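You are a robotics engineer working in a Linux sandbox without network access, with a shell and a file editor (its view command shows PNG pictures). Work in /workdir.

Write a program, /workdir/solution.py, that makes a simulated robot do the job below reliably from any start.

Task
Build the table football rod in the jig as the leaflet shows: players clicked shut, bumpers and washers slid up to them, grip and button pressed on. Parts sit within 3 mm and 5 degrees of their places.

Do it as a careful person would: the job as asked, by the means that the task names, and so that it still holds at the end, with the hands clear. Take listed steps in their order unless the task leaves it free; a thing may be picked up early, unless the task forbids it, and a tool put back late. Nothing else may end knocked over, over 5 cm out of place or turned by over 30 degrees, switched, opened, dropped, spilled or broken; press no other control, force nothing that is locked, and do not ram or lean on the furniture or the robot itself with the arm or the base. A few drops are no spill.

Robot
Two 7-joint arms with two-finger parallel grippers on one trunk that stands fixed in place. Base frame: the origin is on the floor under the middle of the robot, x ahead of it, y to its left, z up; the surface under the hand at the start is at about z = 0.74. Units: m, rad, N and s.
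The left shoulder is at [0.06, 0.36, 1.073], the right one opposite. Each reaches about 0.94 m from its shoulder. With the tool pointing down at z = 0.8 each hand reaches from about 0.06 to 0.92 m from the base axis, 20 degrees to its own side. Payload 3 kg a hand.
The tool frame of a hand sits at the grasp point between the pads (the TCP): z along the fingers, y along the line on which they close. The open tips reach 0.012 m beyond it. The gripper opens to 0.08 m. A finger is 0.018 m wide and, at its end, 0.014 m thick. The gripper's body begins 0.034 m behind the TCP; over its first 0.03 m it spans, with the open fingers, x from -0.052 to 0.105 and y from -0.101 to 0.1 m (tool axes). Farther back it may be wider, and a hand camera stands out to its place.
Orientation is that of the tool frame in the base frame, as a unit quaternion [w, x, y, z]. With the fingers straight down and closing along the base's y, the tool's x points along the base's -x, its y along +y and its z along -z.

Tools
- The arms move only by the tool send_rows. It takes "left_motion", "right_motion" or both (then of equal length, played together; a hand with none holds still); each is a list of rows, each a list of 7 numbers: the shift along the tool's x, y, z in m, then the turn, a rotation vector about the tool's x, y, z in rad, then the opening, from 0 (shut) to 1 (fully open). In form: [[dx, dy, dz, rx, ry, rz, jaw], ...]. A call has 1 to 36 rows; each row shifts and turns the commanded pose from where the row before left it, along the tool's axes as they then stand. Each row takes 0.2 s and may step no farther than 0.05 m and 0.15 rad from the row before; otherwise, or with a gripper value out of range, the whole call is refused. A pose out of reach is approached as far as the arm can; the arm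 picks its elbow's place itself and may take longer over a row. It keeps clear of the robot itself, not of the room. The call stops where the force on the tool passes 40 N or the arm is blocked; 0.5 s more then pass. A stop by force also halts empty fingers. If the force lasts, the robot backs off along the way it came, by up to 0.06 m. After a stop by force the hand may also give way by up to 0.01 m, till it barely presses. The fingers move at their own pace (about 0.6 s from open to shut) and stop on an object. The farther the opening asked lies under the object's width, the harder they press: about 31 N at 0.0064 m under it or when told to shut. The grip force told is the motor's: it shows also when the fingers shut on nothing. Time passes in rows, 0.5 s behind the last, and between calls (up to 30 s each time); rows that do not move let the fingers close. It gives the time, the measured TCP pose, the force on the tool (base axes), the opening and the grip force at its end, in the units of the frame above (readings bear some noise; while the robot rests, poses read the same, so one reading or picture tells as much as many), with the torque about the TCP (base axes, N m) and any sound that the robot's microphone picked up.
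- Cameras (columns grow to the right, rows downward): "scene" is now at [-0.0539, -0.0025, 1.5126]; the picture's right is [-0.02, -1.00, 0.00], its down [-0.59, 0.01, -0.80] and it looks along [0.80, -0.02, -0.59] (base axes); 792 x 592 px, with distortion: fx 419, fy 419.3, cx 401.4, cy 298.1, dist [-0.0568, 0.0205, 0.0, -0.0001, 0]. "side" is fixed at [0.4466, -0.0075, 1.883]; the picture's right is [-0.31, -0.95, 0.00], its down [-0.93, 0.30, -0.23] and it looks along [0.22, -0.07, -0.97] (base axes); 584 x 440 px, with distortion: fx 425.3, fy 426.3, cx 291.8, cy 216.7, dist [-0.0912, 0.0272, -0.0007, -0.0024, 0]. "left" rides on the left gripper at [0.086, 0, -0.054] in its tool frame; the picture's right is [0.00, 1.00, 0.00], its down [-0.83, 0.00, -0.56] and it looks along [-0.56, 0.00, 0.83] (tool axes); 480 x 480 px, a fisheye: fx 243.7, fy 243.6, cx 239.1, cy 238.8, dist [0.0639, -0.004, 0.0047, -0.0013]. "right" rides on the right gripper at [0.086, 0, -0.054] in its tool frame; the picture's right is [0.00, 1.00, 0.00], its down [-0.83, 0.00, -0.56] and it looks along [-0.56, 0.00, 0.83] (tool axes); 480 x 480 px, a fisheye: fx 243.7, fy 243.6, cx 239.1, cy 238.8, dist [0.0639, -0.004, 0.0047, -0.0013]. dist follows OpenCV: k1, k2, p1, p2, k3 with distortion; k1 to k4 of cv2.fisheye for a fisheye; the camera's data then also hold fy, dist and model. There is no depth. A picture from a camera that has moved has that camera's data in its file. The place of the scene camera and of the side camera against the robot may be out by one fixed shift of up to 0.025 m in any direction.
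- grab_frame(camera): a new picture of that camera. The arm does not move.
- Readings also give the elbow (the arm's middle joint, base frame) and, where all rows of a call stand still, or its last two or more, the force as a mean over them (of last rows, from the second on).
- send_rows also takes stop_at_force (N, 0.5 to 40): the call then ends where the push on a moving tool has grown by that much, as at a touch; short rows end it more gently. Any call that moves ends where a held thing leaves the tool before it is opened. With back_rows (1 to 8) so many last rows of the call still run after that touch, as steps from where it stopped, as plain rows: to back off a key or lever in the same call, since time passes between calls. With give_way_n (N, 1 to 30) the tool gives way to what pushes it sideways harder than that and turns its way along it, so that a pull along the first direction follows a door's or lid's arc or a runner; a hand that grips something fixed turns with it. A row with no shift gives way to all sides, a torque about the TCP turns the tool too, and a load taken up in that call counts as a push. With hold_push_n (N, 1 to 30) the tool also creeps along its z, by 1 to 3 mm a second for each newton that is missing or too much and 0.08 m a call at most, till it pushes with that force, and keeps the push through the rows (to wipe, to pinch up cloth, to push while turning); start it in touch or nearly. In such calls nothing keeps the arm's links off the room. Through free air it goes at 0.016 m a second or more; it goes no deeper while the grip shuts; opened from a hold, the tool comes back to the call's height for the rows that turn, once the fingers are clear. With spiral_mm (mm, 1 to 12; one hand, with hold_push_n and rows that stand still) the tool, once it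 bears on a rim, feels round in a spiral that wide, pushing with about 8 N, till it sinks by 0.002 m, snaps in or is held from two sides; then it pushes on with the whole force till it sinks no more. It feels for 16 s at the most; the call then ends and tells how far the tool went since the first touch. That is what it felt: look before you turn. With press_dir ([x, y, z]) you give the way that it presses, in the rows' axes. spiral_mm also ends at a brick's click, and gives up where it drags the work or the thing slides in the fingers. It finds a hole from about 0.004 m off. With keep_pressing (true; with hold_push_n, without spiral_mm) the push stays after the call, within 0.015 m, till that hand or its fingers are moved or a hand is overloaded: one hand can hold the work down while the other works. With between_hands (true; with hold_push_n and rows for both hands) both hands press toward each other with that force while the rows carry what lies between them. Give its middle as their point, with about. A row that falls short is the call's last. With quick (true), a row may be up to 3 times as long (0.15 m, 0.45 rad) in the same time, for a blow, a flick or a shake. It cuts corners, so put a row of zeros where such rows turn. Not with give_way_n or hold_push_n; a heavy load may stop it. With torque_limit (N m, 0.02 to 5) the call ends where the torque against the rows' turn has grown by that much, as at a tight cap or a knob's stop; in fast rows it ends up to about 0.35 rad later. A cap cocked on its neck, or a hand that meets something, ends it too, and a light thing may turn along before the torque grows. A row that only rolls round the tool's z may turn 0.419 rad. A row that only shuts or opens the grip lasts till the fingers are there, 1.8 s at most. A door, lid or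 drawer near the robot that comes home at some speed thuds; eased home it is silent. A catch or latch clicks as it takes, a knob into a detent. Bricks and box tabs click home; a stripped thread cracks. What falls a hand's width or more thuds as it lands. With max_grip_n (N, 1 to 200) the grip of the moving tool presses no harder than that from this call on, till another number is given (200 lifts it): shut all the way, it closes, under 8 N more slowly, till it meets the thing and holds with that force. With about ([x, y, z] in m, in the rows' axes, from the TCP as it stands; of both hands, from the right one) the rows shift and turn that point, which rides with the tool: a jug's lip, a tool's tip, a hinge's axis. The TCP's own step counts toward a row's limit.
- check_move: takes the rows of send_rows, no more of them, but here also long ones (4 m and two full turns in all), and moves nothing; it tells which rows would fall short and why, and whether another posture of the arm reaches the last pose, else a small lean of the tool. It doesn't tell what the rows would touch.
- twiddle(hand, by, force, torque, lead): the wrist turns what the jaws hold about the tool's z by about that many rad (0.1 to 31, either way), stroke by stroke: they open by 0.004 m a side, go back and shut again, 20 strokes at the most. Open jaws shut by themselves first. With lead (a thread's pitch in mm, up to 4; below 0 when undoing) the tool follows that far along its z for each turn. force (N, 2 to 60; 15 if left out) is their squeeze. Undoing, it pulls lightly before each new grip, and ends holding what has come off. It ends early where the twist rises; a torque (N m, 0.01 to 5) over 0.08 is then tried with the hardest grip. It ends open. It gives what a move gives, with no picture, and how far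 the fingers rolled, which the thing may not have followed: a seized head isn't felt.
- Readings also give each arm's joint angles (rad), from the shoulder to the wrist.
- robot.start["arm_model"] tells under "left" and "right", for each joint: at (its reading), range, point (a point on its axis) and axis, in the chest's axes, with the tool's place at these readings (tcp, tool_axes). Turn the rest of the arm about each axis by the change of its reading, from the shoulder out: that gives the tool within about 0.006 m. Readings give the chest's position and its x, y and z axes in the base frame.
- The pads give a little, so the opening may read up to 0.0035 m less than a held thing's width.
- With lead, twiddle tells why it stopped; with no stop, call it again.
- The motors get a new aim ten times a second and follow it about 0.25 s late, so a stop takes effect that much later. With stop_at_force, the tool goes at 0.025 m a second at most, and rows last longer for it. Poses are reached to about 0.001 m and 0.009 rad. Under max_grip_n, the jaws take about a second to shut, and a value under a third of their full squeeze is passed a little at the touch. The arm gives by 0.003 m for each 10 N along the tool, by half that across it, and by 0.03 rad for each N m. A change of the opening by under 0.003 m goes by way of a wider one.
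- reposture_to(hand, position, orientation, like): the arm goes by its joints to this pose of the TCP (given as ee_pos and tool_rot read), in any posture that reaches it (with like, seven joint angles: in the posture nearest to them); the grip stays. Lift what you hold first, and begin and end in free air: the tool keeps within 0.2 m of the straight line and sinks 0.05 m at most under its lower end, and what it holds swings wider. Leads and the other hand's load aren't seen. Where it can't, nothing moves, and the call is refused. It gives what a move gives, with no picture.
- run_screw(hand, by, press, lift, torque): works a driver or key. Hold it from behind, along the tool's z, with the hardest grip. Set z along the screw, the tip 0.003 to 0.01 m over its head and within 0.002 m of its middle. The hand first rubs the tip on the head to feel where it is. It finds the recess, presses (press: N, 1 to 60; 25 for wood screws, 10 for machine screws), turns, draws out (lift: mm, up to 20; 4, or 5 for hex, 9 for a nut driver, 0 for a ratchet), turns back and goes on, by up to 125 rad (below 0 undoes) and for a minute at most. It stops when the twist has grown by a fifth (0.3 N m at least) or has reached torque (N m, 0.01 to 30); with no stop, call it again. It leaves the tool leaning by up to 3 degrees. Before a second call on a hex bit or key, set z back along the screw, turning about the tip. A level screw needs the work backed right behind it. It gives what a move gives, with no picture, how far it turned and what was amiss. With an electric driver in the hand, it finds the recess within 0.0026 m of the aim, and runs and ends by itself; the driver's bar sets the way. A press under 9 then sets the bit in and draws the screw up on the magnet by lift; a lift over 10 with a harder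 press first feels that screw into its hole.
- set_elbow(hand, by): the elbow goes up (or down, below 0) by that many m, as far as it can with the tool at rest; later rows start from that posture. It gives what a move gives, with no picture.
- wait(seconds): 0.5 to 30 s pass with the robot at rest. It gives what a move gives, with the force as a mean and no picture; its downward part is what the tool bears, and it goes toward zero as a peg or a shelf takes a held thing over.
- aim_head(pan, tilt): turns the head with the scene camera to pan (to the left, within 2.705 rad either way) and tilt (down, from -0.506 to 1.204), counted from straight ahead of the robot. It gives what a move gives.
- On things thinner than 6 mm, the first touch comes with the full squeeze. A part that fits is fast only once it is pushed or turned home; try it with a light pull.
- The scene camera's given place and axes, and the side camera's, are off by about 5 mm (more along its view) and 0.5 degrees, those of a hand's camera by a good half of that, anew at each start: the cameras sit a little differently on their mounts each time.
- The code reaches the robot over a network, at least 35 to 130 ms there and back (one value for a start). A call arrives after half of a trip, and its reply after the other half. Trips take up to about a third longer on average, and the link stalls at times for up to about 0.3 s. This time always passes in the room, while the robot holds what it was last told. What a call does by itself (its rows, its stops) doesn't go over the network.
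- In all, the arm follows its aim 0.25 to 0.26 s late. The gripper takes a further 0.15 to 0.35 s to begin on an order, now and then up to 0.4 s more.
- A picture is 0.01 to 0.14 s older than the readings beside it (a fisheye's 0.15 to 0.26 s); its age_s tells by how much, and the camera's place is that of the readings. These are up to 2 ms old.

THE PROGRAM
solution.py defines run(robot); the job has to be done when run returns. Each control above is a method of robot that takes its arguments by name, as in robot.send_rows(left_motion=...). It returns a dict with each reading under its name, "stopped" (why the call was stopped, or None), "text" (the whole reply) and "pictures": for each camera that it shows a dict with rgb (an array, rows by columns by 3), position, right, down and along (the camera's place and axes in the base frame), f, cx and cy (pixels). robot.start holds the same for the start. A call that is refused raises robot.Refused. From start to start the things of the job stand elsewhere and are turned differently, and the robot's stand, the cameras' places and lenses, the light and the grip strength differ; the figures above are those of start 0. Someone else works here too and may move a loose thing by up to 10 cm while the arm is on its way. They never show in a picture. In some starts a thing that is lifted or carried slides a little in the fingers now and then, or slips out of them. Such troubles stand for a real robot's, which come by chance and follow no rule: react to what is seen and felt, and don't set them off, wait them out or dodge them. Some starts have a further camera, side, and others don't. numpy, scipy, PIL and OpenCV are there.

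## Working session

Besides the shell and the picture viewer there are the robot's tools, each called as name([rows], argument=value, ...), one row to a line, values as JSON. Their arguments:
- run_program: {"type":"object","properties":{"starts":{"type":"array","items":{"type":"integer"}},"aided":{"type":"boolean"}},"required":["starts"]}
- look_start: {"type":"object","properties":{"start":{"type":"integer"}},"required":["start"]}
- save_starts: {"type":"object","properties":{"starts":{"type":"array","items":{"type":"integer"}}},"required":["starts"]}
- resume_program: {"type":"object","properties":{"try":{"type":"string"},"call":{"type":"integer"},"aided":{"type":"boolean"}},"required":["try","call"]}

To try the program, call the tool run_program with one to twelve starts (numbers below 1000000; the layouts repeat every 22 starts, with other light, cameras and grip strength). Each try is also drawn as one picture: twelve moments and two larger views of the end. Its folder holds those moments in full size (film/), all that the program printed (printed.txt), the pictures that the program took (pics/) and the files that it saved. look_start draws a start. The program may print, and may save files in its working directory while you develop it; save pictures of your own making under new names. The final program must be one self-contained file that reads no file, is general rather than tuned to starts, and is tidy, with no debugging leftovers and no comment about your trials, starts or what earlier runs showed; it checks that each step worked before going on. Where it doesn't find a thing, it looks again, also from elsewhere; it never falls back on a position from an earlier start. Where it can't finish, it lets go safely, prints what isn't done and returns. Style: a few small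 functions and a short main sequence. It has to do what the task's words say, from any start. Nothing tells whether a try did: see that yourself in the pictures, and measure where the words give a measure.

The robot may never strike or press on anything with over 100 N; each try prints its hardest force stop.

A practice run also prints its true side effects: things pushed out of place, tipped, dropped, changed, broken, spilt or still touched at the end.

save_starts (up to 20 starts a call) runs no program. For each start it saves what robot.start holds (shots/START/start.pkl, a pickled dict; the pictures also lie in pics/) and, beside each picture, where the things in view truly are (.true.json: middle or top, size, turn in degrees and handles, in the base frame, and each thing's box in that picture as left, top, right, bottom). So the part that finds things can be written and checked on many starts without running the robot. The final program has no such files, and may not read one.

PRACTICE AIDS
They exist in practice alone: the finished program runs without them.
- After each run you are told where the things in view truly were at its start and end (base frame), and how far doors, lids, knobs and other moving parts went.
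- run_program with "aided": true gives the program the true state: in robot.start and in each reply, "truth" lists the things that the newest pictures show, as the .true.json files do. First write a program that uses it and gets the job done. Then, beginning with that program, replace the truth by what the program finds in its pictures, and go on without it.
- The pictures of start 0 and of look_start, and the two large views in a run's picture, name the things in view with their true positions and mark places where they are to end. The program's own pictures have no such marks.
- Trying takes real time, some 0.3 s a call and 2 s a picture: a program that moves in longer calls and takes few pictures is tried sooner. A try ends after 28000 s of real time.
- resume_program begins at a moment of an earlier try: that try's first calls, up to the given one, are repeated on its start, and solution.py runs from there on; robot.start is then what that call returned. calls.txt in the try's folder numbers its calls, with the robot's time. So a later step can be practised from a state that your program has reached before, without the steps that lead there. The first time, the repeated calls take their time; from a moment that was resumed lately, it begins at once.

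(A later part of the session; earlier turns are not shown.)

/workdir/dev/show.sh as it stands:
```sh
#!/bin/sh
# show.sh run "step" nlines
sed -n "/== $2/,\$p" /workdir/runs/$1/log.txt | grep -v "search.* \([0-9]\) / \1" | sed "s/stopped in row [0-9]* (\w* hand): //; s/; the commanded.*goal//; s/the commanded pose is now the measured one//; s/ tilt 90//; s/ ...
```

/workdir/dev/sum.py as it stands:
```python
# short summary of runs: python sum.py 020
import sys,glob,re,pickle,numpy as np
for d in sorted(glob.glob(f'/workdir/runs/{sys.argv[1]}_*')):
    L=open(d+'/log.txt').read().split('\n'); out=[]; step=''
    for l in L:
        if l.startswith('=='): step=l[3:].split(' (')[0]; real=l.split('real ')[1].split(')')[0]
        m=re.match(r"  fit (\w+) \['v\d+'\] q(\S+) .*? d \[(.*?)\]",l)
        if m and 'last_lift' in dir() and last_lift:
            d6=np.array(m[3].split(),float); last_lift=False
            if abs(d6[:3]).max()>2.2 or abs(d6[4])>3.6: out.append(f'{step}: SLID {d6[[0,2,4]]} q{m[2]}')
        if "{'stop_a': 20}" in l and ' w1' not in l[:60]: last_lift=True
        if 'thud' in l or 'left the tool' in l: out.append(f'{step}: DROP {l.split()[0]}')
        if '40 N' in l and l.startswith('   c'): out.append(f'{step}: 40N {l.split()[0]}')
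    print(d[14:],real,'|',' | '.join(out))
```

run_program(starts=[29,30,31,32,33,35,37,38,39,40,41,42], aided=true)

```text
start 29: the program ran to its end; ended at 1568 s after 873 calls; force stops 2, the hardest at 40 N; side effects: none; picture: runs/025_start29/film.png
truly, at the start (base frame, m): steel rod middle [0.905, -0.18, 0.777], turned 90.0 degrees; pegged player shell middle [0.706, 0.077, 0.749], turned -67.0 degrees; pegged player shell middle [0.729, 0.199, 0.749], turned -91.0 degrees; pegged player shell middle [0.682, 0.312, 0.749], turned -11.0 degrees; rubber bumper middle [0.639, -0.045, 0.763], turned 0.0 degrees; nylon washer middle [0.641, 0.006, 0.763], turned -180.0 degrees; rubber bumper middle [0.639, -0.315, 0.763], turned 0.0 degrees; nylon washer middle [0.642, -0.366, 0.763], turned -180.0 degrees; striped player shell middle [0.738, -0.544, 0.746], turned 80.0 degrees; striped player shell middle [0.609, -0.481, 0.746], turned 162.0 degrees; striped player shell middle [0.745, -0.643, 0.746], turned 84.0 degrees; wooden grip middle [0.641, -0.15, 0.762], turned 180.0 degrees; end button middle [0.641, -0.249, 0.761], turned 134.0 degrees
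truly, at the end (base frame, m): steel rod middle [0.81, -0.215, 0.793], turned 104.0 degrees; pegged player shell middle [0.787, -0.01, 0.789], turned -91.0 degrees; pegged player shell middle [0.787, -0.349, 0.789], turned -90.0 degrees; pegged player shell middle [0.787, -0.18, 0.789], turned -91.0 degrees; rubber bumper middle [0.81, 0.02, 0.792], turned 0.0 degrees; nylon washer middle [0.81, 0.035, 0.792], turned 180.0 degrees; rubber bumper middle [0.81, -0.379, 0.792], turned 0.0 degrees; nylon washer middle [0.81, -0.394, 0.792], turned 180.0 degrees; striped player shell middle [0.787, -0.01, 0.8], turned -91.0 degrees; striped player shell middle [0.787, -0.349, 0.8], turned -90.0 degrees; striped player shell middle [0.787, -0.18, 0.8], turned -91.0 degrees; wooden grip middle [0.641, -0.15, 0.762], turned 180.0 degrees; end button middle [0.641, -0.249, 0.761], turned 134.0 degrees; floor fan vanes middle [0.45, 0.714, 0.99], turned to 0.0 degrees (shut 0.0, open 180.0)
truly, parts that move: floor fan vanes turns from 0 (shut) to 180 (open) degrees: 0 at the start, 0 to 0 on the way, 0 at the end
left pegged shell: the pegged shell has slid too far in the fingers
left striped shell: the fingers did not close on the striped shell
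left striped shell: stopped in row 2 (right hand): the force on the tool passed its limit at 40 N (the readings are from after the stop); the commanded pose is now the measured one
left striped shell: stopped in row 2 (right hand): the force on the tool changed by as much as was asked; the commanded pose now lies on the row's line, as far along as the tool got
left striped shell: stopped in row 3 (right hand): the force on the tool changed by as much as was asked; the commanded pose now lies on the row's line, as far along as the tool got
left striped shell: stopped in row 2 (right hand): the force on the tool passed its limit at 40 N (the readings are from after the stop); the commanded pose is now the measured one
grip: no grip is to be seen
grip: no grip is to be seen
grip: no grip is to be seen
grip: no grip is to be seen
grip: no grip is to be seen
grip: no grip is to be seen
Not done: grip, button, last check of the left washer, last check of the right washer

start 30: the program ran to its end; ended at 914 s after 609 calls; force stops 0; side effects: none; picture: runs/025_start30/film.png
truly, at the start (base frame, m): steel rod middle [0.905, -0.13, 0.777], turned 90.0 degrees; pegged player shell middle [0.719, 0.145, 0.749], turned 124.0 degrees; pegged player shell middle [0.832, 0.256, 0.749], turned 179.0 degrees; pegged player shell middle [0.64, 0.356, 0.749], turned 103.0 degrees; rubber bumper middle [0.639, 0.005, 0.763], turned 0.0 degrees; nylon washer middle [0.641, 0.056, 0.763], turned -180.0 degrees; rubber bumper middle [0.639, -0.265, 0.763], turned 0.0 degrees; nylon washer middle [0.642, -0.316, 0.763], turned -180.0 degrees; striped player shell middle [0.65, -0.432, 0.746], turned 74.0 degrees; striped player shell middle [0.833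, -0.436, 0.746], turned -82.0 degrees; striped player shell middle [0.629, -0.548, 0.746], turned -150.0 degrees; wooden grip middle [0.641, -0.1, 0.762], turned 180.0 degrees; end button middle [0.641, -0.199, 0.761], turned 134.0 degrees
truly, at the end (base frame, m): steel rod middle [0.81, -0.164, 0.793], turned 134.0 degrees; pegged player shell middle [0.787, -0.129, 0.789], turned -89.0 degrees; pegged player shell middle [0.787, 0.04, 0.789], turned -90.0 degrees; pegged player shell middle [0.788, -0.299, 0.789], turned -89.0 degrees; rubber bumper middle [0.809, 0.069, 0.792], turned 0.0 degrees; nylon washer middle [0.809, 0.085, 0.792], turned -179.0 degrees; rubber bumper middle [0.811, -0.329, 0.792], turned 180.0 degrees; nylon washer middle [0.811, -0.345, 0.792], turned 180.0 degrees; striped player shell middle [0.788, -0.299, 0.8], turned -89.0 degrees; striped player shell middle [0.787, -0.129, 0.8], turned -89.0 degrees; striped player shell middle [0.787, 0.04, 0.8], turned -89.0 degrees; wooden grip middle [0.811, -0.502, 0.793], turned 180.0 degrees; end button middle [0.811, -0.553, 0.793], turned 1.0 degrees; floor fan vanes middle [0.45, 0.764, 0.99], turned to 0.0 degrees (shut 0.0, open 180.0)
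truly, parts that move: floor fan vanes turns from 0 (shut) to 180 (open) degrees: 0 at the start, 0 to 0 on the way, 0 at the end
The rod is built.

start 31: the program ran to its end; ended at 1075 s after 680 calls; force stops 0; side effects: none; picture: runs/025_start31/film.png
truly, at the start (base frame, m): steel rod middle [0.905, 0.07, 0.777], turned 90.0 degrees; pegged player shell middle [0.642, 0.355, 0.749], turned 176.0 degrees; pegged player shell middle [0.756, 0.527, 0.749], turned -90.0 degrees; pegged player shell middle [0.785, 0.399, 0.749], turned -117.0 degrees; rubber bumper middle [0.638, 0.205, 0.763], turned 0.0 degrees; nylon washer middle [0.641, 0.256, 0.763], turned -180.0 degrees; rubber bumper middle [0.639, -0.065, 0.763], turned 0.0 degrees; nylon washer middle [0.642, -0.116, 0.763], turned -180.0 degrees; striped player shell middle [0.611, -0.205, 0.746], turned -100.0 degrees; striped player shell middle [0.806, -0.285, 0.746], turned -177.0 degrees; striped player shell middle [0.627, -0.379, 0.746], turned 158.0 degrees; wooden grip middle [0.641, 0.1, 0.762], turned 180.0 degrees; end button middle [0.641, 0.001, 0.761], turned 134.0 degrees
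truly, at the end (base frame, m): steel rod middle [0.81, 0.036, 0.793], turned 171.0 degrees; pegged player shell middle [0.787, -0.099, 0.789], turned -89.0 degrees; pegged player shell middle [0.787, 0.24, 0.789], turned -90.0 degrees; pegged player shell middle [0.787, 0.071, 0.789], turned -89.0 degrees; rubber bumper middle [0.81, 0.269, 0.792], turned -180.0 degrees; nylon washer middle [0.809, 0.284, 0.792], turned 0.0 degrees; rubber bumper middle [0.81, -0.13, 0.792], turned -180.0 degrees; nylon washer middle [0.81, -0.145, 0.792], turned -180.0 degrees; striped player shell middle [0.787, -0.099, 0.8], turned -88.0 degrees; striped player shell middle [0.787, 0.071, 0.8], turned -89.0 degrees; striped player shell middle [0.787, 0.24, 0.8], turned -90.0 degrees; wooden grip middle [0.81, -0.303, 0.793], turned 180.0 degrees; end button middle [0.81, -0.353, 0.793], turned 180.0 degrees; floor fan vanes middle [0.45, 0.964, 0.99], turned to 0.0 degrees (shut 0.0, open 180.0)
truly, parts that move: floor fan vanes turns from 0 (shut) to 180 (open) degrees: 0 at the start, 0 to 0 on the way, 0 at the end
The rod is built.

start 32: the program ran to its end; ended at 970 s after 615 calls; force stops 0; side effects: none; picture: runs/025_start32/film.png
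truly, at the start (base frame, m): steel rod middle [0.905, -0.13, 0.777], turned 90.0 degrees; pegged player shell middle [0.582, -0.014, 0.749], turned 5.0 degrees; pegged player shell middle [0.663, 0.149, 0.749], turned 82.0 degrees; pegged player shell middle [0.74, 0.309, 0.749], turned 23.0 degrees; rubber bumper middle [0.639, 0.005, 0.763], turned 0.0 degrees; nylon washer middle [0.641, 0.056, 0.763], turned -180.0 degrees; rubber bumper middle [0.639, -0.265, 0.763], turned 0.0 degrees; nylon washer middle [0.642, -0.316, 0.763], turned -180.0 degrees; striped player shell middle [0.629, -0.39, 0.746], turned -47.0 degrees; striped player shell middle [0.731, -0.526, 0.747], turned -89.0 degrees; striped player shell middle [0.745, -0.607, 0.746], turned -111.0 degrees; wooden grip middle [0.641, -0.1, 0.762], turned 180.0 degrees; end button middle [0.641, -0.199, 0.761], turned 134.0 degrees
truly, at the end (base frame, m): steel rod middle [0.81, -0.164, 0.793], turned 118.0 degrees; pegged player shell middle [0.787, 0.04, 0.789], turned -90.0 degrees; pegged player shell middle [0.787, -0.299, 0.789], turned -89.0 degrees; pegged player shell middle [0.787, -0.129, 0.789], turned -89.0 degrees; rubber bumper middle [0.811, 0.069, 0.792], turned 0.0 degrees; nylon washer middle [0.811, 0.085, 0.792], turned -180.0 degrees; rubber bumper middle [0.81, -0.328, 0.792], turned -180.0 degrees; nylon washer middle [0.81, -0.344, 0.792], turned -180.0 degrees; striped player shell middle [0.787, -0.299, 0.8], turned -88.0 degrees; striped player shell middle [0.787, -0.129, 0.8], turned -88.0 degrees; striped player shell middle [0.787, 0.04, 0.8], turned -90.0 degrees; wooden grip middle [0.809, -0.502, 0.793], turned 180.0 degrees; end button middle [0.809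, -0.552, 0.793], turned 1.0 degrees; floor fan vanes middle [0.45, 0.764, 0.99], turned to 0.0 degrees (shut 0.0, open 180.0)
truly, parts that move: floor fan vanes turns from 0 (shut) to 180 (open) degrees: 0 at the start, 0 to 0 on the way, 0 at the end
left pegged shell: the pegged shell is not where it was
The rod is built.

start 33: the program ran to its end; ended at 970 s after 652 calls; force stops 0; side effects: none; picture: runs/025_start33/film.png
truly, at the start (base frame, m): steel rod middle [0.905, -0.13, 0.777], turned 90.0 degrees; pegged player shell middle [0.562, 0.066, 0.749], turned 6.0 degrees; pegged player shell middle [0.774, 0.217, 0.749], turned -158.0 degrees; pegged player shell middle [0.629, 0.345, 0.749], turned 119.0 degrees; rubber bumper middle [0.639, 0.005, 0.763], turned 0.0 degrees; nylon washer middle [0.641, 0.056, 0.763], turned -180.0 degrees; rubber bumper middle [0.639, -0.265, 0.763], turned 0.0 degrees; nylon washer middle [0.642, -0.316, 0.763], turned -180.0 degrees; striped player shell middle [0.687, -0.438, 0.746], turned -50.0 degrees; striped player shell middle [0.847, -0.475, 0.746], turned 167.0 degrees; striped player shell middle [0.712, -0.541, 0.746], turned -93.0 degrees; wooden grip middle [0.641, -0.1, 0.762], turned 180.0 degrees; end button middle [0.641, -0.199, 0.761], turned 134.0 degrees
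truly, at the end (base frame, m): steel rod middle [0.81, -0.164, 0.793], turned 172.0 degrees; pegged player shell middle [0.787, -0.299, 0.789], turned -89.0 degrees; pegged player shell middle [0.787, -0.129, 0.789], turned -89.0 degrees; pegged player shell middle [0.788, 0.041, 0.789], turned -90.0 degrees; rubber bumper middle [0.811, 0.07, 0.792], turned 0.0 degrees; nylon washer middle [0.811, 0.085, 0.792], turned 180.0 degrees; rubber bumper middle [0.81, -0.328, 0.792], turned -180.0 degrees; nylon washer middle [0.81, -0.344, 0.792], turned 180.0 degrees; striped player shell middle [0.787, -0.129, 0.8], turned -89.0 degrees; striped player shell middle [0.787, -0.299, 0.8], turned -89.0 degrees; striped player shell middle [0.788, 0.041, 0.8], turned -90.0 degrees; wooden grip middle [0.81, -0.502, 0.793], turned 180.0 degrees; end button middle [0.809, -0.552, 0.793], turned 180.0 degrees; floor fan vanes middle [0.45, 0.764, 0.99], turned to 0.0 degrees (shut 0.0, open 180.0)
truly, parts that move: floor fan vanes turns from 0 (shut) to 180 (open) degrees: 0 at the start, 0 to 0 on the way, 0 at the end
The rod is built.

start 35: the program ran to its end; ended at 925 s after 575 calls; force stops 0; side effects: none; picture: runs/025_start35/film.png
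truly, at the start (base frame, m): steel rod middle [0.905, -0.13, 0.777], turned 90.0 degrees; pegged player shell middle [0.57, -0.105, 0.749], turned -171.0 degrees; pegged player shell middle [0.64, 0.19, 0.749], turned 106.0 degrees; pegged player shell middle [0.739, 0.368, 0.749], turned -103.0 degrees; rubber bumper middle [0.639, 0.005, 0.763], turned 0.0 degrees; nylon washer middle [0.641, 0.056, 0.763], turned -180.0 degrees; rubber bumper middle [0.639, -0.265, 0.763], turned 0.0 degrees; nylon washer middle [0.641, -0.316, 0.763], turned -180.0 degrees; striped player shell middle [0.583, -0.366, 0.746], turned -1.0 degrees; striped player shell middle [0.82, -0.453, 0.746], turned -165.0 degrees; striped player shell middle [0.736, -0.612, 0.746], turned -68.0 degrees; wooden grip middle [0.641, -0.1, 0.762], turned 180.0 degrees; end button middle [0.641, -0.199, 0.761], turned 134.0 degrees
truly, at the end (base frame, m): steel rod middle [0.81, -0.164, 0.793], turned 151.0 degrees; pegged player shell middle [0.787, -0.299, 0.789], turned -89.0 degrees; pegged player shell middle [0.787, -0.13, 0.789], turned -89.0 degrees; pegged player shell middle [0.787, 0.04, 0.789], turned -90.0 degrees; rubber bumper middle [0.81, 0.069, 0.792], turned 0.0 degrees; nylon washer middle [0.81, 0.084, 0.792], turned 180.0 degrees; rubber bumper middle [0.809, -0.329, 0.792], turned 0.0 degrees; nylon washer middle [0.809, -0.345, 0.792], turned -180.0 degrees; striped player shell middle [0.787, -0.13, 0.8], turned -89.0 degrees; striped player shell middle [0.787, -0.3, 0.8], turned -89.0 degrees; striped player shell middle [0.787, 0.04, 0.8], turned -90.0 degrees; wooden grip middle [0.81, -0.503, 0.793], turned 180.0 degrees; end button middle [0.81, -0.553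, 0.793], turned 169.0 degrees; floor fan vanes middle [0.45, 0.763, 0.99], turned to 0.0 degrees (shut 0.0, open 180.0)
truly, parts that move: floor fan vanes turns from 0 (shut) to 180 (open) degrees: 0 at the start, 0 to 0 on the way, 0 at the end
The rod is built.

start 37: the program ran to its end; ended at 1047 s after 688 calls; force stops 0; side effects: none; picture: runs/025_start37/film.png
truly, at the start (base frame, m): steel rod middle [0.905, -0.13, 0.777], turned 90.0 degrees; pegged player shell middle [0.673, 0.127, 0.749], turned -69.0 degrees; pegged player shell middle [0.77, 0.217, 0.749], turned -88.0 degrees; pegged player shell middle [0.76, 0.352, 0.749], turned -105.0 degrees; rubber bumper middle [0.639, 0.005, 0.763], turned 0.0 degrees; nylon washer middle [0.641, 0.056, 0.763], turned -180.0 degrees; rubber bumper middle [0.639, -0.265, 0.763], turned 0.0 degrees; nylon washer middle [0.641, -0.316, 0.763], turned -180.0 degrees; striped player shell middle [0.582, -0.188, 0.746], turned 6.0 degrees; striped player shell middle [0.772, -0.47, 0.746], turned -3.0 degrees; striped player shell middle [0.624, -0.498, 0.746], turned 74.0 degrees; wooden grip middle [0.641, -0.1, 0.762], turned 180.0 degrees; end button middle [0.641, -0.199, 0.761], turned 134.0 degrees
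truly, at the end (base frame, m): steel rod middle [0.81, -0.165, 0.793], turned 167.0 degrees; pegged player shell middle [0.787, -0.299, 0.789], turned -89.0 degrees; pegged player shell middle [0.787, -0.129, 0.789], turned -89.0 degrees; pegged player shell middle [0.787, 0.04, 0.789], turned -90.0 degrees; rubber bumper middle [0.81, 0.069, 0.792], turned -180.0 degrees; nylon washer middle [0.81, 0.084, 0.792], turned -180.0 degrees; rubber bumper middle [0.81, -0.329, 0.792], turned 0.0 degrees; nylon washer middle [0.81, -0.345, 0.792], turned -180.0 degrees; striped player shell middle [0.787, -0.13, 0.8], turned -89.0 degrees; striped player shell middle [0.787, -0.299, 0.8], turned -89.0 degrees; striped player shell middle [0.787, 0.039, 0.8], turned -90.0 degrees; wooden grip middle [0.81, -0.503, 0.793], turned 179.0 degrees; end button middle [0.81, -0.553, 0.793], turned 1.0 degrees; floor fan vanes middle [0.45, 0.763, 0.99], turned to 0.0 degrees (shut 0.0, open 180.0)
truly, parts that move: floor fan vanes turns from 0 (shut) to 180 (open) degrees: 0 at the start, 0 to 0 on the way, 0 at the end
left pegged shell: the pegged shell is not where it was
rod: there is no room to grip the rod
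The rod is built.

start 38: the program ran to its end; ended at 1038 s after 667 calls; force stops 0; side effects: none; picture: runs/025_start38/film.png
truly, at the start (base frame, m): steel rod middle [0.905, -0.18, 0.777], turned 90.0 degrees; pegged player shell middle [0.832, 0.162, 0.749], turned -176.0 degrees; pegged player shell middle [0.683, 0.31, 0.749], turned -121.0 degrees; pegged player shell middle [0.695, 0.145, 0.749], turned -61.0 degrees; rubber bumper middle [0.639, -0.045, 0.763], turned 0.0 degrees; nylon washer middle [0.641, 0.006, 0.763], turned -180.0 degrees; rubber bumper middle [0.639, -0.315, 0.763], turned 0.0 degrees; nylon washer middle [0.642, -0.366, 0.763], turned -180.0 degrees; striped player shell middle [0.627, -0.428, 0.746], turned 94.0 degrees; striped player shell middle [0.824, -0.504, 0.746], turned 118.0 degrees; striped player shell middle [0.673, -0.602, 0.746], turned 103.0 degrees; wooden grip middle [0.641, -0.15, 0.762], turned 180.0 degrees; end button middle [0.641, -0.249, 0.761], turned 134.0 degrees
truly, at the end (base frame, m): steel rod middle [0.81, -0.214, 0.793], turned 171.0 degrees; pegged player shell middle [0.787, -0.01, 0.789], turned -90.0 degrees; pegged player shell middle [0.787, -0.179, 0.789], turned -89.0 degrees; pegged player shell middle [0.787, -0.349, 0.789], turned -89.0 degrees; rubber bumper middle [0.81, 0.02, 0.792], turned 0.0 degrees; nylon washer middle [0.81, 0.035, 0.792], turned -180.0 degrees; rubber bumper middle [0.81, -0.378, 0.792], turned -3.0 degrees; nylon washer middle [0.81, -0.394, 0.792], turned -177.0 degrees; striped player shell middle [0.787, -0.179, 0.8], turned -89.0 degrees; striped player shell middle [0.787, -0.349, 0.8], turned -89.0 degrees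; striped player shell middle [0.787, -0.01, 0.8], turned -90.0 degrees; wooden grip middle [0.81, -0.552, 0.793], turned 0.0 degrees; end button middle [0.81, -0.602, 0.793], turned 0.0 degrees; floor fan vanes middle [0.45, 0.714, 0.99], turned to 0.0 degrees (shut 0.0, open 180.0)
truly, parts that move: floor fan vanes turns from 0 (shut) to 180 (open) degrees: 0 at the start, 0 to 0 on the way, 0 at the end
The rod is built.

start 39: the program ran to its end; ended at 999 s after 644 calls; force stops 0; side effects: none; picture: runs/025_start39/film.png
truly, at the start (base frame, m): steel rod middle [0.905, 0.07, 0.777], turned 90.0 degrees; pegged player shell middle [0.744, 0.343, 0.749], turned -115.0 degrees; pegged player shell middle [0.79, 0.566, 0.749], turned 126.0 degrees; pegged player shell middle [0.694, 0.462, 0.749], turned 74.0 degrees; rubber bumper middle [0.638, 0.205, 0.763], turned 0.0 degrees; nylon washer middle [0.641, 0.256, 0.763], turned -180.0 degrees; rubber bumper middle [0.639, -0.065, 0.763], turned 0.0 degrees; nylon washer middle [0.642, -0.116, 0.763], turned -180.0 degrees; striped player shell middle [0.677, -0.223, 0.746], turned -131.0 degrees; striped player shell middle [0.796, -0.379, 0.746], turned 122.0 degrees; striped player shell middle [0.671, -0.387, 0.746], turned 16.0 degrees; wooden grip middle [0.641, 0.1, 0.762], turned 180.0 degrees; end button middle [0.641, 0.001, 0.761], turned 134.0 degrees
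truly, at the end (base frame, m): steel rod middle [0.81, 0.037, 0.793], turned 145.0 degrees; pegged player shell middle [0.787, 0.241, 0.789], turned -90.0 degrees; pegged player shell middle [0.788, -0.099, 0.789], turned -89.0 degrees; pegged player shell middle [0.787, 0.071, 0.789], turned -89.0 degrees; rubber bumper middle [0.81, 0.27, 0.792], turned -179.0 degrees; nylon washer middle [0.81, 0.285, 0.792], turned 0.0 degrees; rubber bumper middle [0.81, -0.129, 0.792], turned 0.0 degrees; nylon washer middle [0.81, -0.144, 0.792], turned -180.0 degrees; striped player shell middle [0.788, -0.099, 0.8], turned -89.0 degrees; striped player shell middle [0.787, 0.071, 0.8], turned -89.0 degrees; striped player shell middle [0.787, 0.241, 0.8], turned -90.0 degrees; wooden grip middle [0.811, -0.302, 0.793], turned 180.0 degrees; end button middle [0.811, -0.352, 0.793], turned 180.0 degrees
The rod is built.

start 40: the program ran to its end; ended at 460 s after 258 calls; force stops 0; side effects: none; picture: runs/025_start40/film.png
truly, at the start (base frame, m): steel rod middle [0.905, -0.13, 0.777], turned 90.0 degrees; pegged player shell middle [0.671, 0.177, 0.749], turned -68.0 degrees; pegged player shell middle [0.824, 0.165, 0.749], turned 133.0 degrees; pegged player shell middle [0.791, 0.299, 0.749], turned -143.0 degrees; rubber bumper middle [0.639, 0.005, 0.763], turned 0.0 degrees; nylon washer middle [0.641, 0.056, 0.763], turned -180.0 degrees; rubber bumper middle [0.639, -0.265, 0.763], turned 0.0 degrees; nylon washer middle [0.642, -0.316, 0.763], turned -180.0 degrees; striped player shell middle [0.669, -0.46, 0.746], turned -80.0 degrees; striped player shell middle [0.822, -0.411, 0.746], turned -70.0 degrees; striped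 player shell middle [0.635, -0.557, 0.746], turned 129.0 degrees; wooden grip middle [0.641, -0.1, 0.762], turned 180.0 degrees; end button middle [0.641, -0.199, 0.761], turned 134.0 degrees
truly, at the end (base frame, m): steel rod middle [0.905, -0.13, 0.777], turned 90.0 degrees; pegged player shell middle [0.788, -0.3, 0.789], turned -90.0 degrees; pegged player shell middle [0.788, -0.129, 0.789], turned -90.0 degrees; pegged player shell middle [0.787, 0.04, 0.789], turned -90.0 degrees; rubber bumper middle [0.639, 0.005, 0.763], turned 0.0 degrees; nylon washer middle [0.641, 0.056, 0.763], turned -180.0 degrees; rubber bumper middle [0.639, -0.265, 0.763], turned 0.0 degrees; nylon washer middle [0.642, -0.316, 0.763], turned -180.0 degrees; striped player shell middle [0.669, -0.46, 0.746], turned -80.0 degrees; striped player shell middle [0.822, -0.411, 0.746], turned -70.0 degrees; striped player shell middle [0.635, -0.557, 0.746], turned 129.0 degrees; wooden grip middle [0.641, -0.1, 0.762], turned 180.0 degrees; end button middle [0.641, -0.199, 0.761], turned 134.0 degrees; floor fan vanes middle [0.45, 0.764, 0.99], turned to 0.0 degrees (shut 0.0, open 180.0)
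truly, parts that move: floor fan vanes turns from 0 (shut) to 180 (open) degrees: 0 at the start, 0 to 0 on the way, 0 at the end
right pegged shell: the pegged shell is not where it was
left pegged shell: stopped in row 8 (left hand): the held thing left the tool; the commanded pose is now the measured one
room for the rod: there is no room to handle the striped shell
room for the rod: there is no room to handle the striped shell
room for the rod: there is no room to handle the striped shell
room for the rod: there is no room to handle the striped shell
room for the rod: there is no room to handle the striped shell
room for the rod: there is no room to handle the striped shell
Not done: room for the rod, rod, right striped shell, middle striped shell, left striped shell, right bumper, left bumper, right washer, left washer, grip, button, last check of the left washer, last check of the right washer

start 41: the program ran to its end; ended at 928 s after 590 calls; force stops 0; side effects: none; picture: runs/025_start41/film.png
truly, at the start (base frame, m): steel rod middle [0.905, -0.08, 0.777], turned 90.0 degrees; pegged player shell middle [0.675, 0.249, 0.749], turned 58.0 degrees; pegged player shell middle [0.824, 0.247, 0.749], turned 179.0 degrees; pegged player shell middle [0.752, 0.445, 0.749], turned 100.0 degrees; rubber bumper middle [0.639, 0.055, 0.763], turned 0.0 degrees; nylon washer middle [0.641, 0.106, 0.763], turned -180.0 degrees; rubber bumper middle [0.639, -0.215, 0.763], turned 0.0 degrees; nylon washer middle [0.642, -0.266, 0.763], turned -180.0 degrees; striped player shell middle [0.685, -0.339, 0.746], turned -99.0 degrees; striped player shell middle [0.782, -0.444, 0.747], turned -99.0 degrees; striped player shell middle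 [0.7, -0.577, 0.746], turned -145.0 degrees; wooden grip middle [0.641, -0.05, 0.762], turned 180.0 degrees; end button middle [0.641, -0.149, 0.761], turned 134.0 degrees
truly, at the end (base frame, m): steel rod middle [0.81, -0.113, 0.793], turned 172.0 degrees; pegged player shell middle [0.787, -0.079, 0.789], turned -89.0 degrees; pegged player shell middle [0.788, -0.249, 0.789], turned -89.0 degrees; pegged player shell middle [0.787, 0.091, 0.789], turned -90.0 degrees; rubber bumper middle [0.81, 0.12, 0.792], turned 0.0 degrees; nylon washer middle [0.81, 0.135, 0.792], turned -179.0 degrees; rubber bumper middle [0.81, -0.278, 0.792], turned -180.0 degrees; nylon washer middle [0.81, -0.294, 0.792], turned -180.0 degrees; striped player shell middle [0.787, 0.09, 0.8], turned -89.0 degrees; striped player shell middle [0.788, -0.249, 0.8], turned -89.0 degrees; striped player shell middle [0.787, -0.079, 0.8], turned -89.0 degrees; wooden grip middle [0.81, -0.452, 0.793], turned 180.0 degrees; end button middle [0.81, -0.502, 0.793], turned 180.0 degrees; floor fan vanes middle [0.45, 0.814, 0.99], turned to 0.0 degrees (shut 0.0, open 180.0)
truly, parts that move: floor fan vanes turns from 0 (shut) to 180 (open) degrees: 0 at the start, 0 to 0 on the way, 0 at the end
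The rod is built.

start 42: the program ran to its end; ended at 1060 s after 674 calls; force stops 0; side effects: none; picture: runs/025_start42/film.png
truly, at the start (base frame, m): steel rod middle [0.905, -0.13, 0.777], turned 90.0 degrees; pegged player shell middle [0.761, 0.204, 0.749], turned -13.0 degrees; pegged player shell middle [0.608, 0.164, 0.749], turned 126.0 degrees; pegged player shell middle [0.654, 0.34, 0.749], turned 70.0 degrees; rubber bumper middle [0.639, 0.005, 0.763], turned 0.0 degrees; nylon washer middle [0.641, 0.056, 0.763], turned -180.0 degrees; rubber bumper middle [0.639, -0.265, 0.763], turned 0.0 degrees; nylon washer middle [0.642, -0.316, 0.763], turned -180.0 degrees; striped player shell middle [0.841, -0.591, 0.746], turned -1.0 degrees; striped player shell middle [0.797, -0.459, 0.746], turned 103.0 degrees; striped player shell middle [0.612, -0.599, 0.746], turned 166.0 degrees; wooden grip middle [0.641, -0.1, 0.762], turned 180.0 degrees; end button middle [0.641, -0.199, 0.761], turned 134.0 degrees
truly, at the end (base frame, m): steel rod middle [0.81, -0.164, 0.793], turned 161.0 degrees; pegged player shell middle [0.787, -0.129, 0.789], turned -89.0 degrees; pegged player shell middle [0.787, -0.299, 0.789], turned -89.0 degrees; pegged player shell middle [0.787, 0.04, 0.789], turned -90.0 degrees; rubber bumper middle [0.81, 0.069, 0.792], turned 0.0 degrees; nylon washer middle [0.81, 0.085, 0.792], turned -180.0 degrees; rubber bumper middle [0.81, -0.329, 0.792], turned -180.0 degrees; nylon washer middle [0.81, -0.345, 0.792], turned -180.0 degrees; striped player shell middle [0.787, 0.04, 0.8], turned -90.0 degrees; striped player shell middle [0.787, -0.299, 0.8], turned -89.0 degrees; striped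 player shell middle [0.787, -0.129, 0.8], turned -89.0 degrees; wooden grip middle [0.81, -0.502, 0.793], turned -180.0 degrees; end button middle [0.811, -0.552, 0.793], turned 1.0 degrees; floor fan vanes middle [0.45, 0.764, 0.99], turned to 0.0 degrees (shut 0.0, open 180.0)
truly, parts that move: floor fan vanes turns from 0 (shut) to 180 (open) degrees: 0 at the start, 0 to 0 on the way, 0 at the end
room for the rod: the fingers did not close on the striped shell
left striped shell: the striped shell is not where it was
The rod is built.
```

```bash
cd /workdir; python3 dev/sum.py 025; grep -c unwound runs/025_*/log.txt | tr '\n' ' '; echo; sh dev/show.sh 025_start29 "left striped" 60 200 | grep -v "creep c.*False"
```

```text
025_start29 2456s | left striped shell: 40N c370 | left striped shell: 40N c469
025_start30 1686s | 
025_start31 1824s | 
025_start32 1728s | 
025_start33 1698s | 
025_start35 1684s | 
025_start37 1787s | 
025_start38 1840s | 
025_start39 1774s | 
025_start40 783s | left pegged shell: DROP c157 | left pegged shell: DROP ##
025_start41 1651s | 
025_start42 1864s | 
runs/025_start29/log.txt:0 runs/025_start30/log.txt:0 runs/025_start31/log.txt:0 runs/025_start32/log.txt:0 runs/025_start33/log.txt:0 runs/025_start35/log.txt:0 runs/025_start37/log.txt:0 runs/025_start38/log.txt:0 runs/025_start39/log.txt:0 runs/025_start40/log.txt:0 runs/025_start41/log.txt:0 runs/025_start42/log.txt:0 
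== left striped shell (call 324, real 989s) [15 51 -1 70 2 60 13] [6 19 -27 107 10 57 -25]
 fit stripe [v076] q0.89 [714.1 -539.7 744.5] d [-1.9 1.9 -2.1 0. -0.5 -0. ] err [-1.3 0.3 -1.3] -0.1 tilt 0
 fit stripe [v076, v077] q0.95 [714.9 -539.9 745.4] d [-0.1 -0. -1.1 -0.3 0.2 0.1] err [-0.5 0.1 -0.6] 0.0 tilt 0
 hop right via cost 10.7 open 50 [732. -543. 755. -2. -12. 0. 170.] -> [708. -480. 755. 0. 12. -0. 0.]
## left striped shell: the fingers did not close on the striped shell
 state1
 search grip v078 4 0 / 1
 search grip v078 12 0 / 1
 fit stripe [v090] q0.96 [702.1 -451.3 745.4] d [-1. 1.2 -1.2 -0.1 0.4 -0.1] err [-0.2 0.5 -1.8] 0.2 tilt 0
 fit stripe [v090, v091] q0.96 [701.9 -451.2 745.2] d [-0.4 0.1 -1.3 0.4 0.4 0. ] err [-0.3 0.6 -1.9] 0.2 tilt 0
 hop right via cost 21.9 open 39 [674. -447. 753. 0. 0. -0. 172.] -> [665. -411. 753. 0. -0. 0. 90.]
 c370 t659 r [673.5 -448. 755.6] w18.6 F [-1.5 -0.2 4.2] {stop_a: 20} the force on the tool passed its limit at 40 N (the readings are from after the stop); 
## left striped shell: the force on the tool passed its limit at 40 N (the readings are from after the stop); 
 state2
 search grip v092 4 0 / 1
 search grip v092 12 0 / 1
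 fit stripe [v104] q0.96 [702.2 -451.3 745.8] d [-0.3 0. -0.8 0.4 0.4 0.6] err [-0. 0.8 -1.4] -0.2 tilt 0
 fit stripe [v104, v105] q0.94 [701.8 -451.3 745.2] d [-0.6 0.1 -1.3 0.5 0.5 -0. ] err [-0.4 0.8 -2. ] -0.2 tilt 0
 hop right via cost 21.9 open 39 [674. -448. 753. 0. 0. -0. 173.] -> [665. -411. 753. 0. -0. 0. 90.]
 c403 t731 r [674.4 -447.2 763.2] w0.5 F [-1.5 0. 7.4] {stop_a: 20} STOP 
## left striped shell: the force on the tool changed by as much as was asked; the commanded pose now lies on the rows line, as far along as the tool got
 state3
 search grip v106 4 0 / 1
 search grip v106 12 0 / 1
 fit stripe [v118] q0.99 [703.5 -451.6 745.8] d [1.1 -0.2 -0.7 0.2 0.5 -0.1] err [-0.7 0.5 -1.4] -0.4 tilt 0
 fit stripe [v118, v119] q0.95 [703.3 -451.6 745. ] d [-0.4 -0. -1.5 0.3 0.6 0. ] err [-0.9 0.4 -2.2] -0.3 tilt 0
 hop right via cost 21.9 open 39 [675. -448. 753. 0. 0. -0. 173.] -> [665. -411. 753. 0. -0. 0. 90.]
 c436 t800 r [676.6 -448.1 763.2] w0.0 F [-1.1 0.9 5.9] {stop_a: 20} STOP 
## left striped shell: the force on the tool changed by as much as was asked; the commanded pose now lies on the rows line, as far along as the tool got
 state4
 search grip v120 4 0 / 1
 search grip v120 12 0 / 1
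 fit stripe [v132] q0.96 [705.2 -451.6 745.5] d [1.3 0.1 -1.1 0.2 0.5 0.6] err [0.1 0.7 -1.7] 0.3 tilt 0
 fit stripe [v132, v133] q0.94 [705. -451.9 745.2] d [-0.4 -0.2 -1.3 -0. 0.4 0. ] err [-0.2 0.4 -1.9] 0.3 tilt 0
 hop right via cost 21.9 open 39 [677. -448. 753. 0. 0. -0. 173.] -> [665. -411. 753. 0. -0. 0. 90.]
 c469 t870 r [676.3 -448.8 756.1] w18.3 F [-0.4 -0.4 4.1] {stop_a: 20} the force on the tool passed its limit at 40 N (the readings are from after the stop); 
## left striped shell: the force on the tool passed its limit at 40 N (the readings are from after the stop); 
 state5
 search grip v134 4 0 / 1
 search grip v134 12 0 / 1
 fit stripe [v146] q1.00 [705.2 -451.9 745.6] d [-0.4 -0. -1. 0.2 0.5 -0.3] err [0. 0.3 -1.6] -0.0 tilt 0
 fit stripe [v146, v147] q0.92 [705.3 -452. 745.4] d [-0.1 -0.1 -1.1 0.8 0.5 -0. ] err [0.2 0.2 -1.8] -0.0 tilt 0
 hop right via cost 24.8 open 42 [695. -451. 756. -3. -24. 0. 173.] -> [666. -440. 756. 0. 24. -0. -0.]
 fit stripe [v148] q0.93 [654.9 -439. 774.5] d [0.4 -0.1 0.4 -0.5 -0.4 0.1] err [-0.1 0.1 -0.6] -0.2 tilt 0
 c510 t960 r [666.5 -439. 756. ] w33.3 F [-0.3 0.6 0.4] {stop_a: 5} STOP 
 c511 t961 r [666.1 -439. 755.8] w33.3 F [-0.2 -0.3 0.6] {stop_a: 5} STOP 
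 creep c511 r [-0. -0. -20.] True off [-0. 0.7 3.4] w33.3 F [-0.2 -0.3 0.6]
 gap -0.6
 fit stripe [v149] q0.97 [656.1 -439.3 745.3] d [1. -0.1 -1.3 -0. -0.3 -0. ] err [1.1 -0.4 -1.8] 0.2 tilt 0
 fit stripe [v149, v150] q0.94 [655.7 -439.2 745.7] d [0.5 0.1 -0.8 0.8 -0.2 -0.1] err [0.7 -0.3 -1.4] 0.1 tilt 0
 hop right last cost 2.9 open 50 [633. -439. 755. 0. -12. 0. 0.] -> [788. -10. 808. 0. -12. 0. 0.]
 fit stripe [v151] q0.82 [811.7 -8.9 829. ] d [-0.5 -0.3 0.2 0.1 -0.5 0.2] err [0.7 0. -0.2] 0.1 tilt 0
 c535 t996 r [788.8 -8.9 808.9] w33.1 F [0.4 0.5 0.4] {stop_a: 5} STOP snap
```

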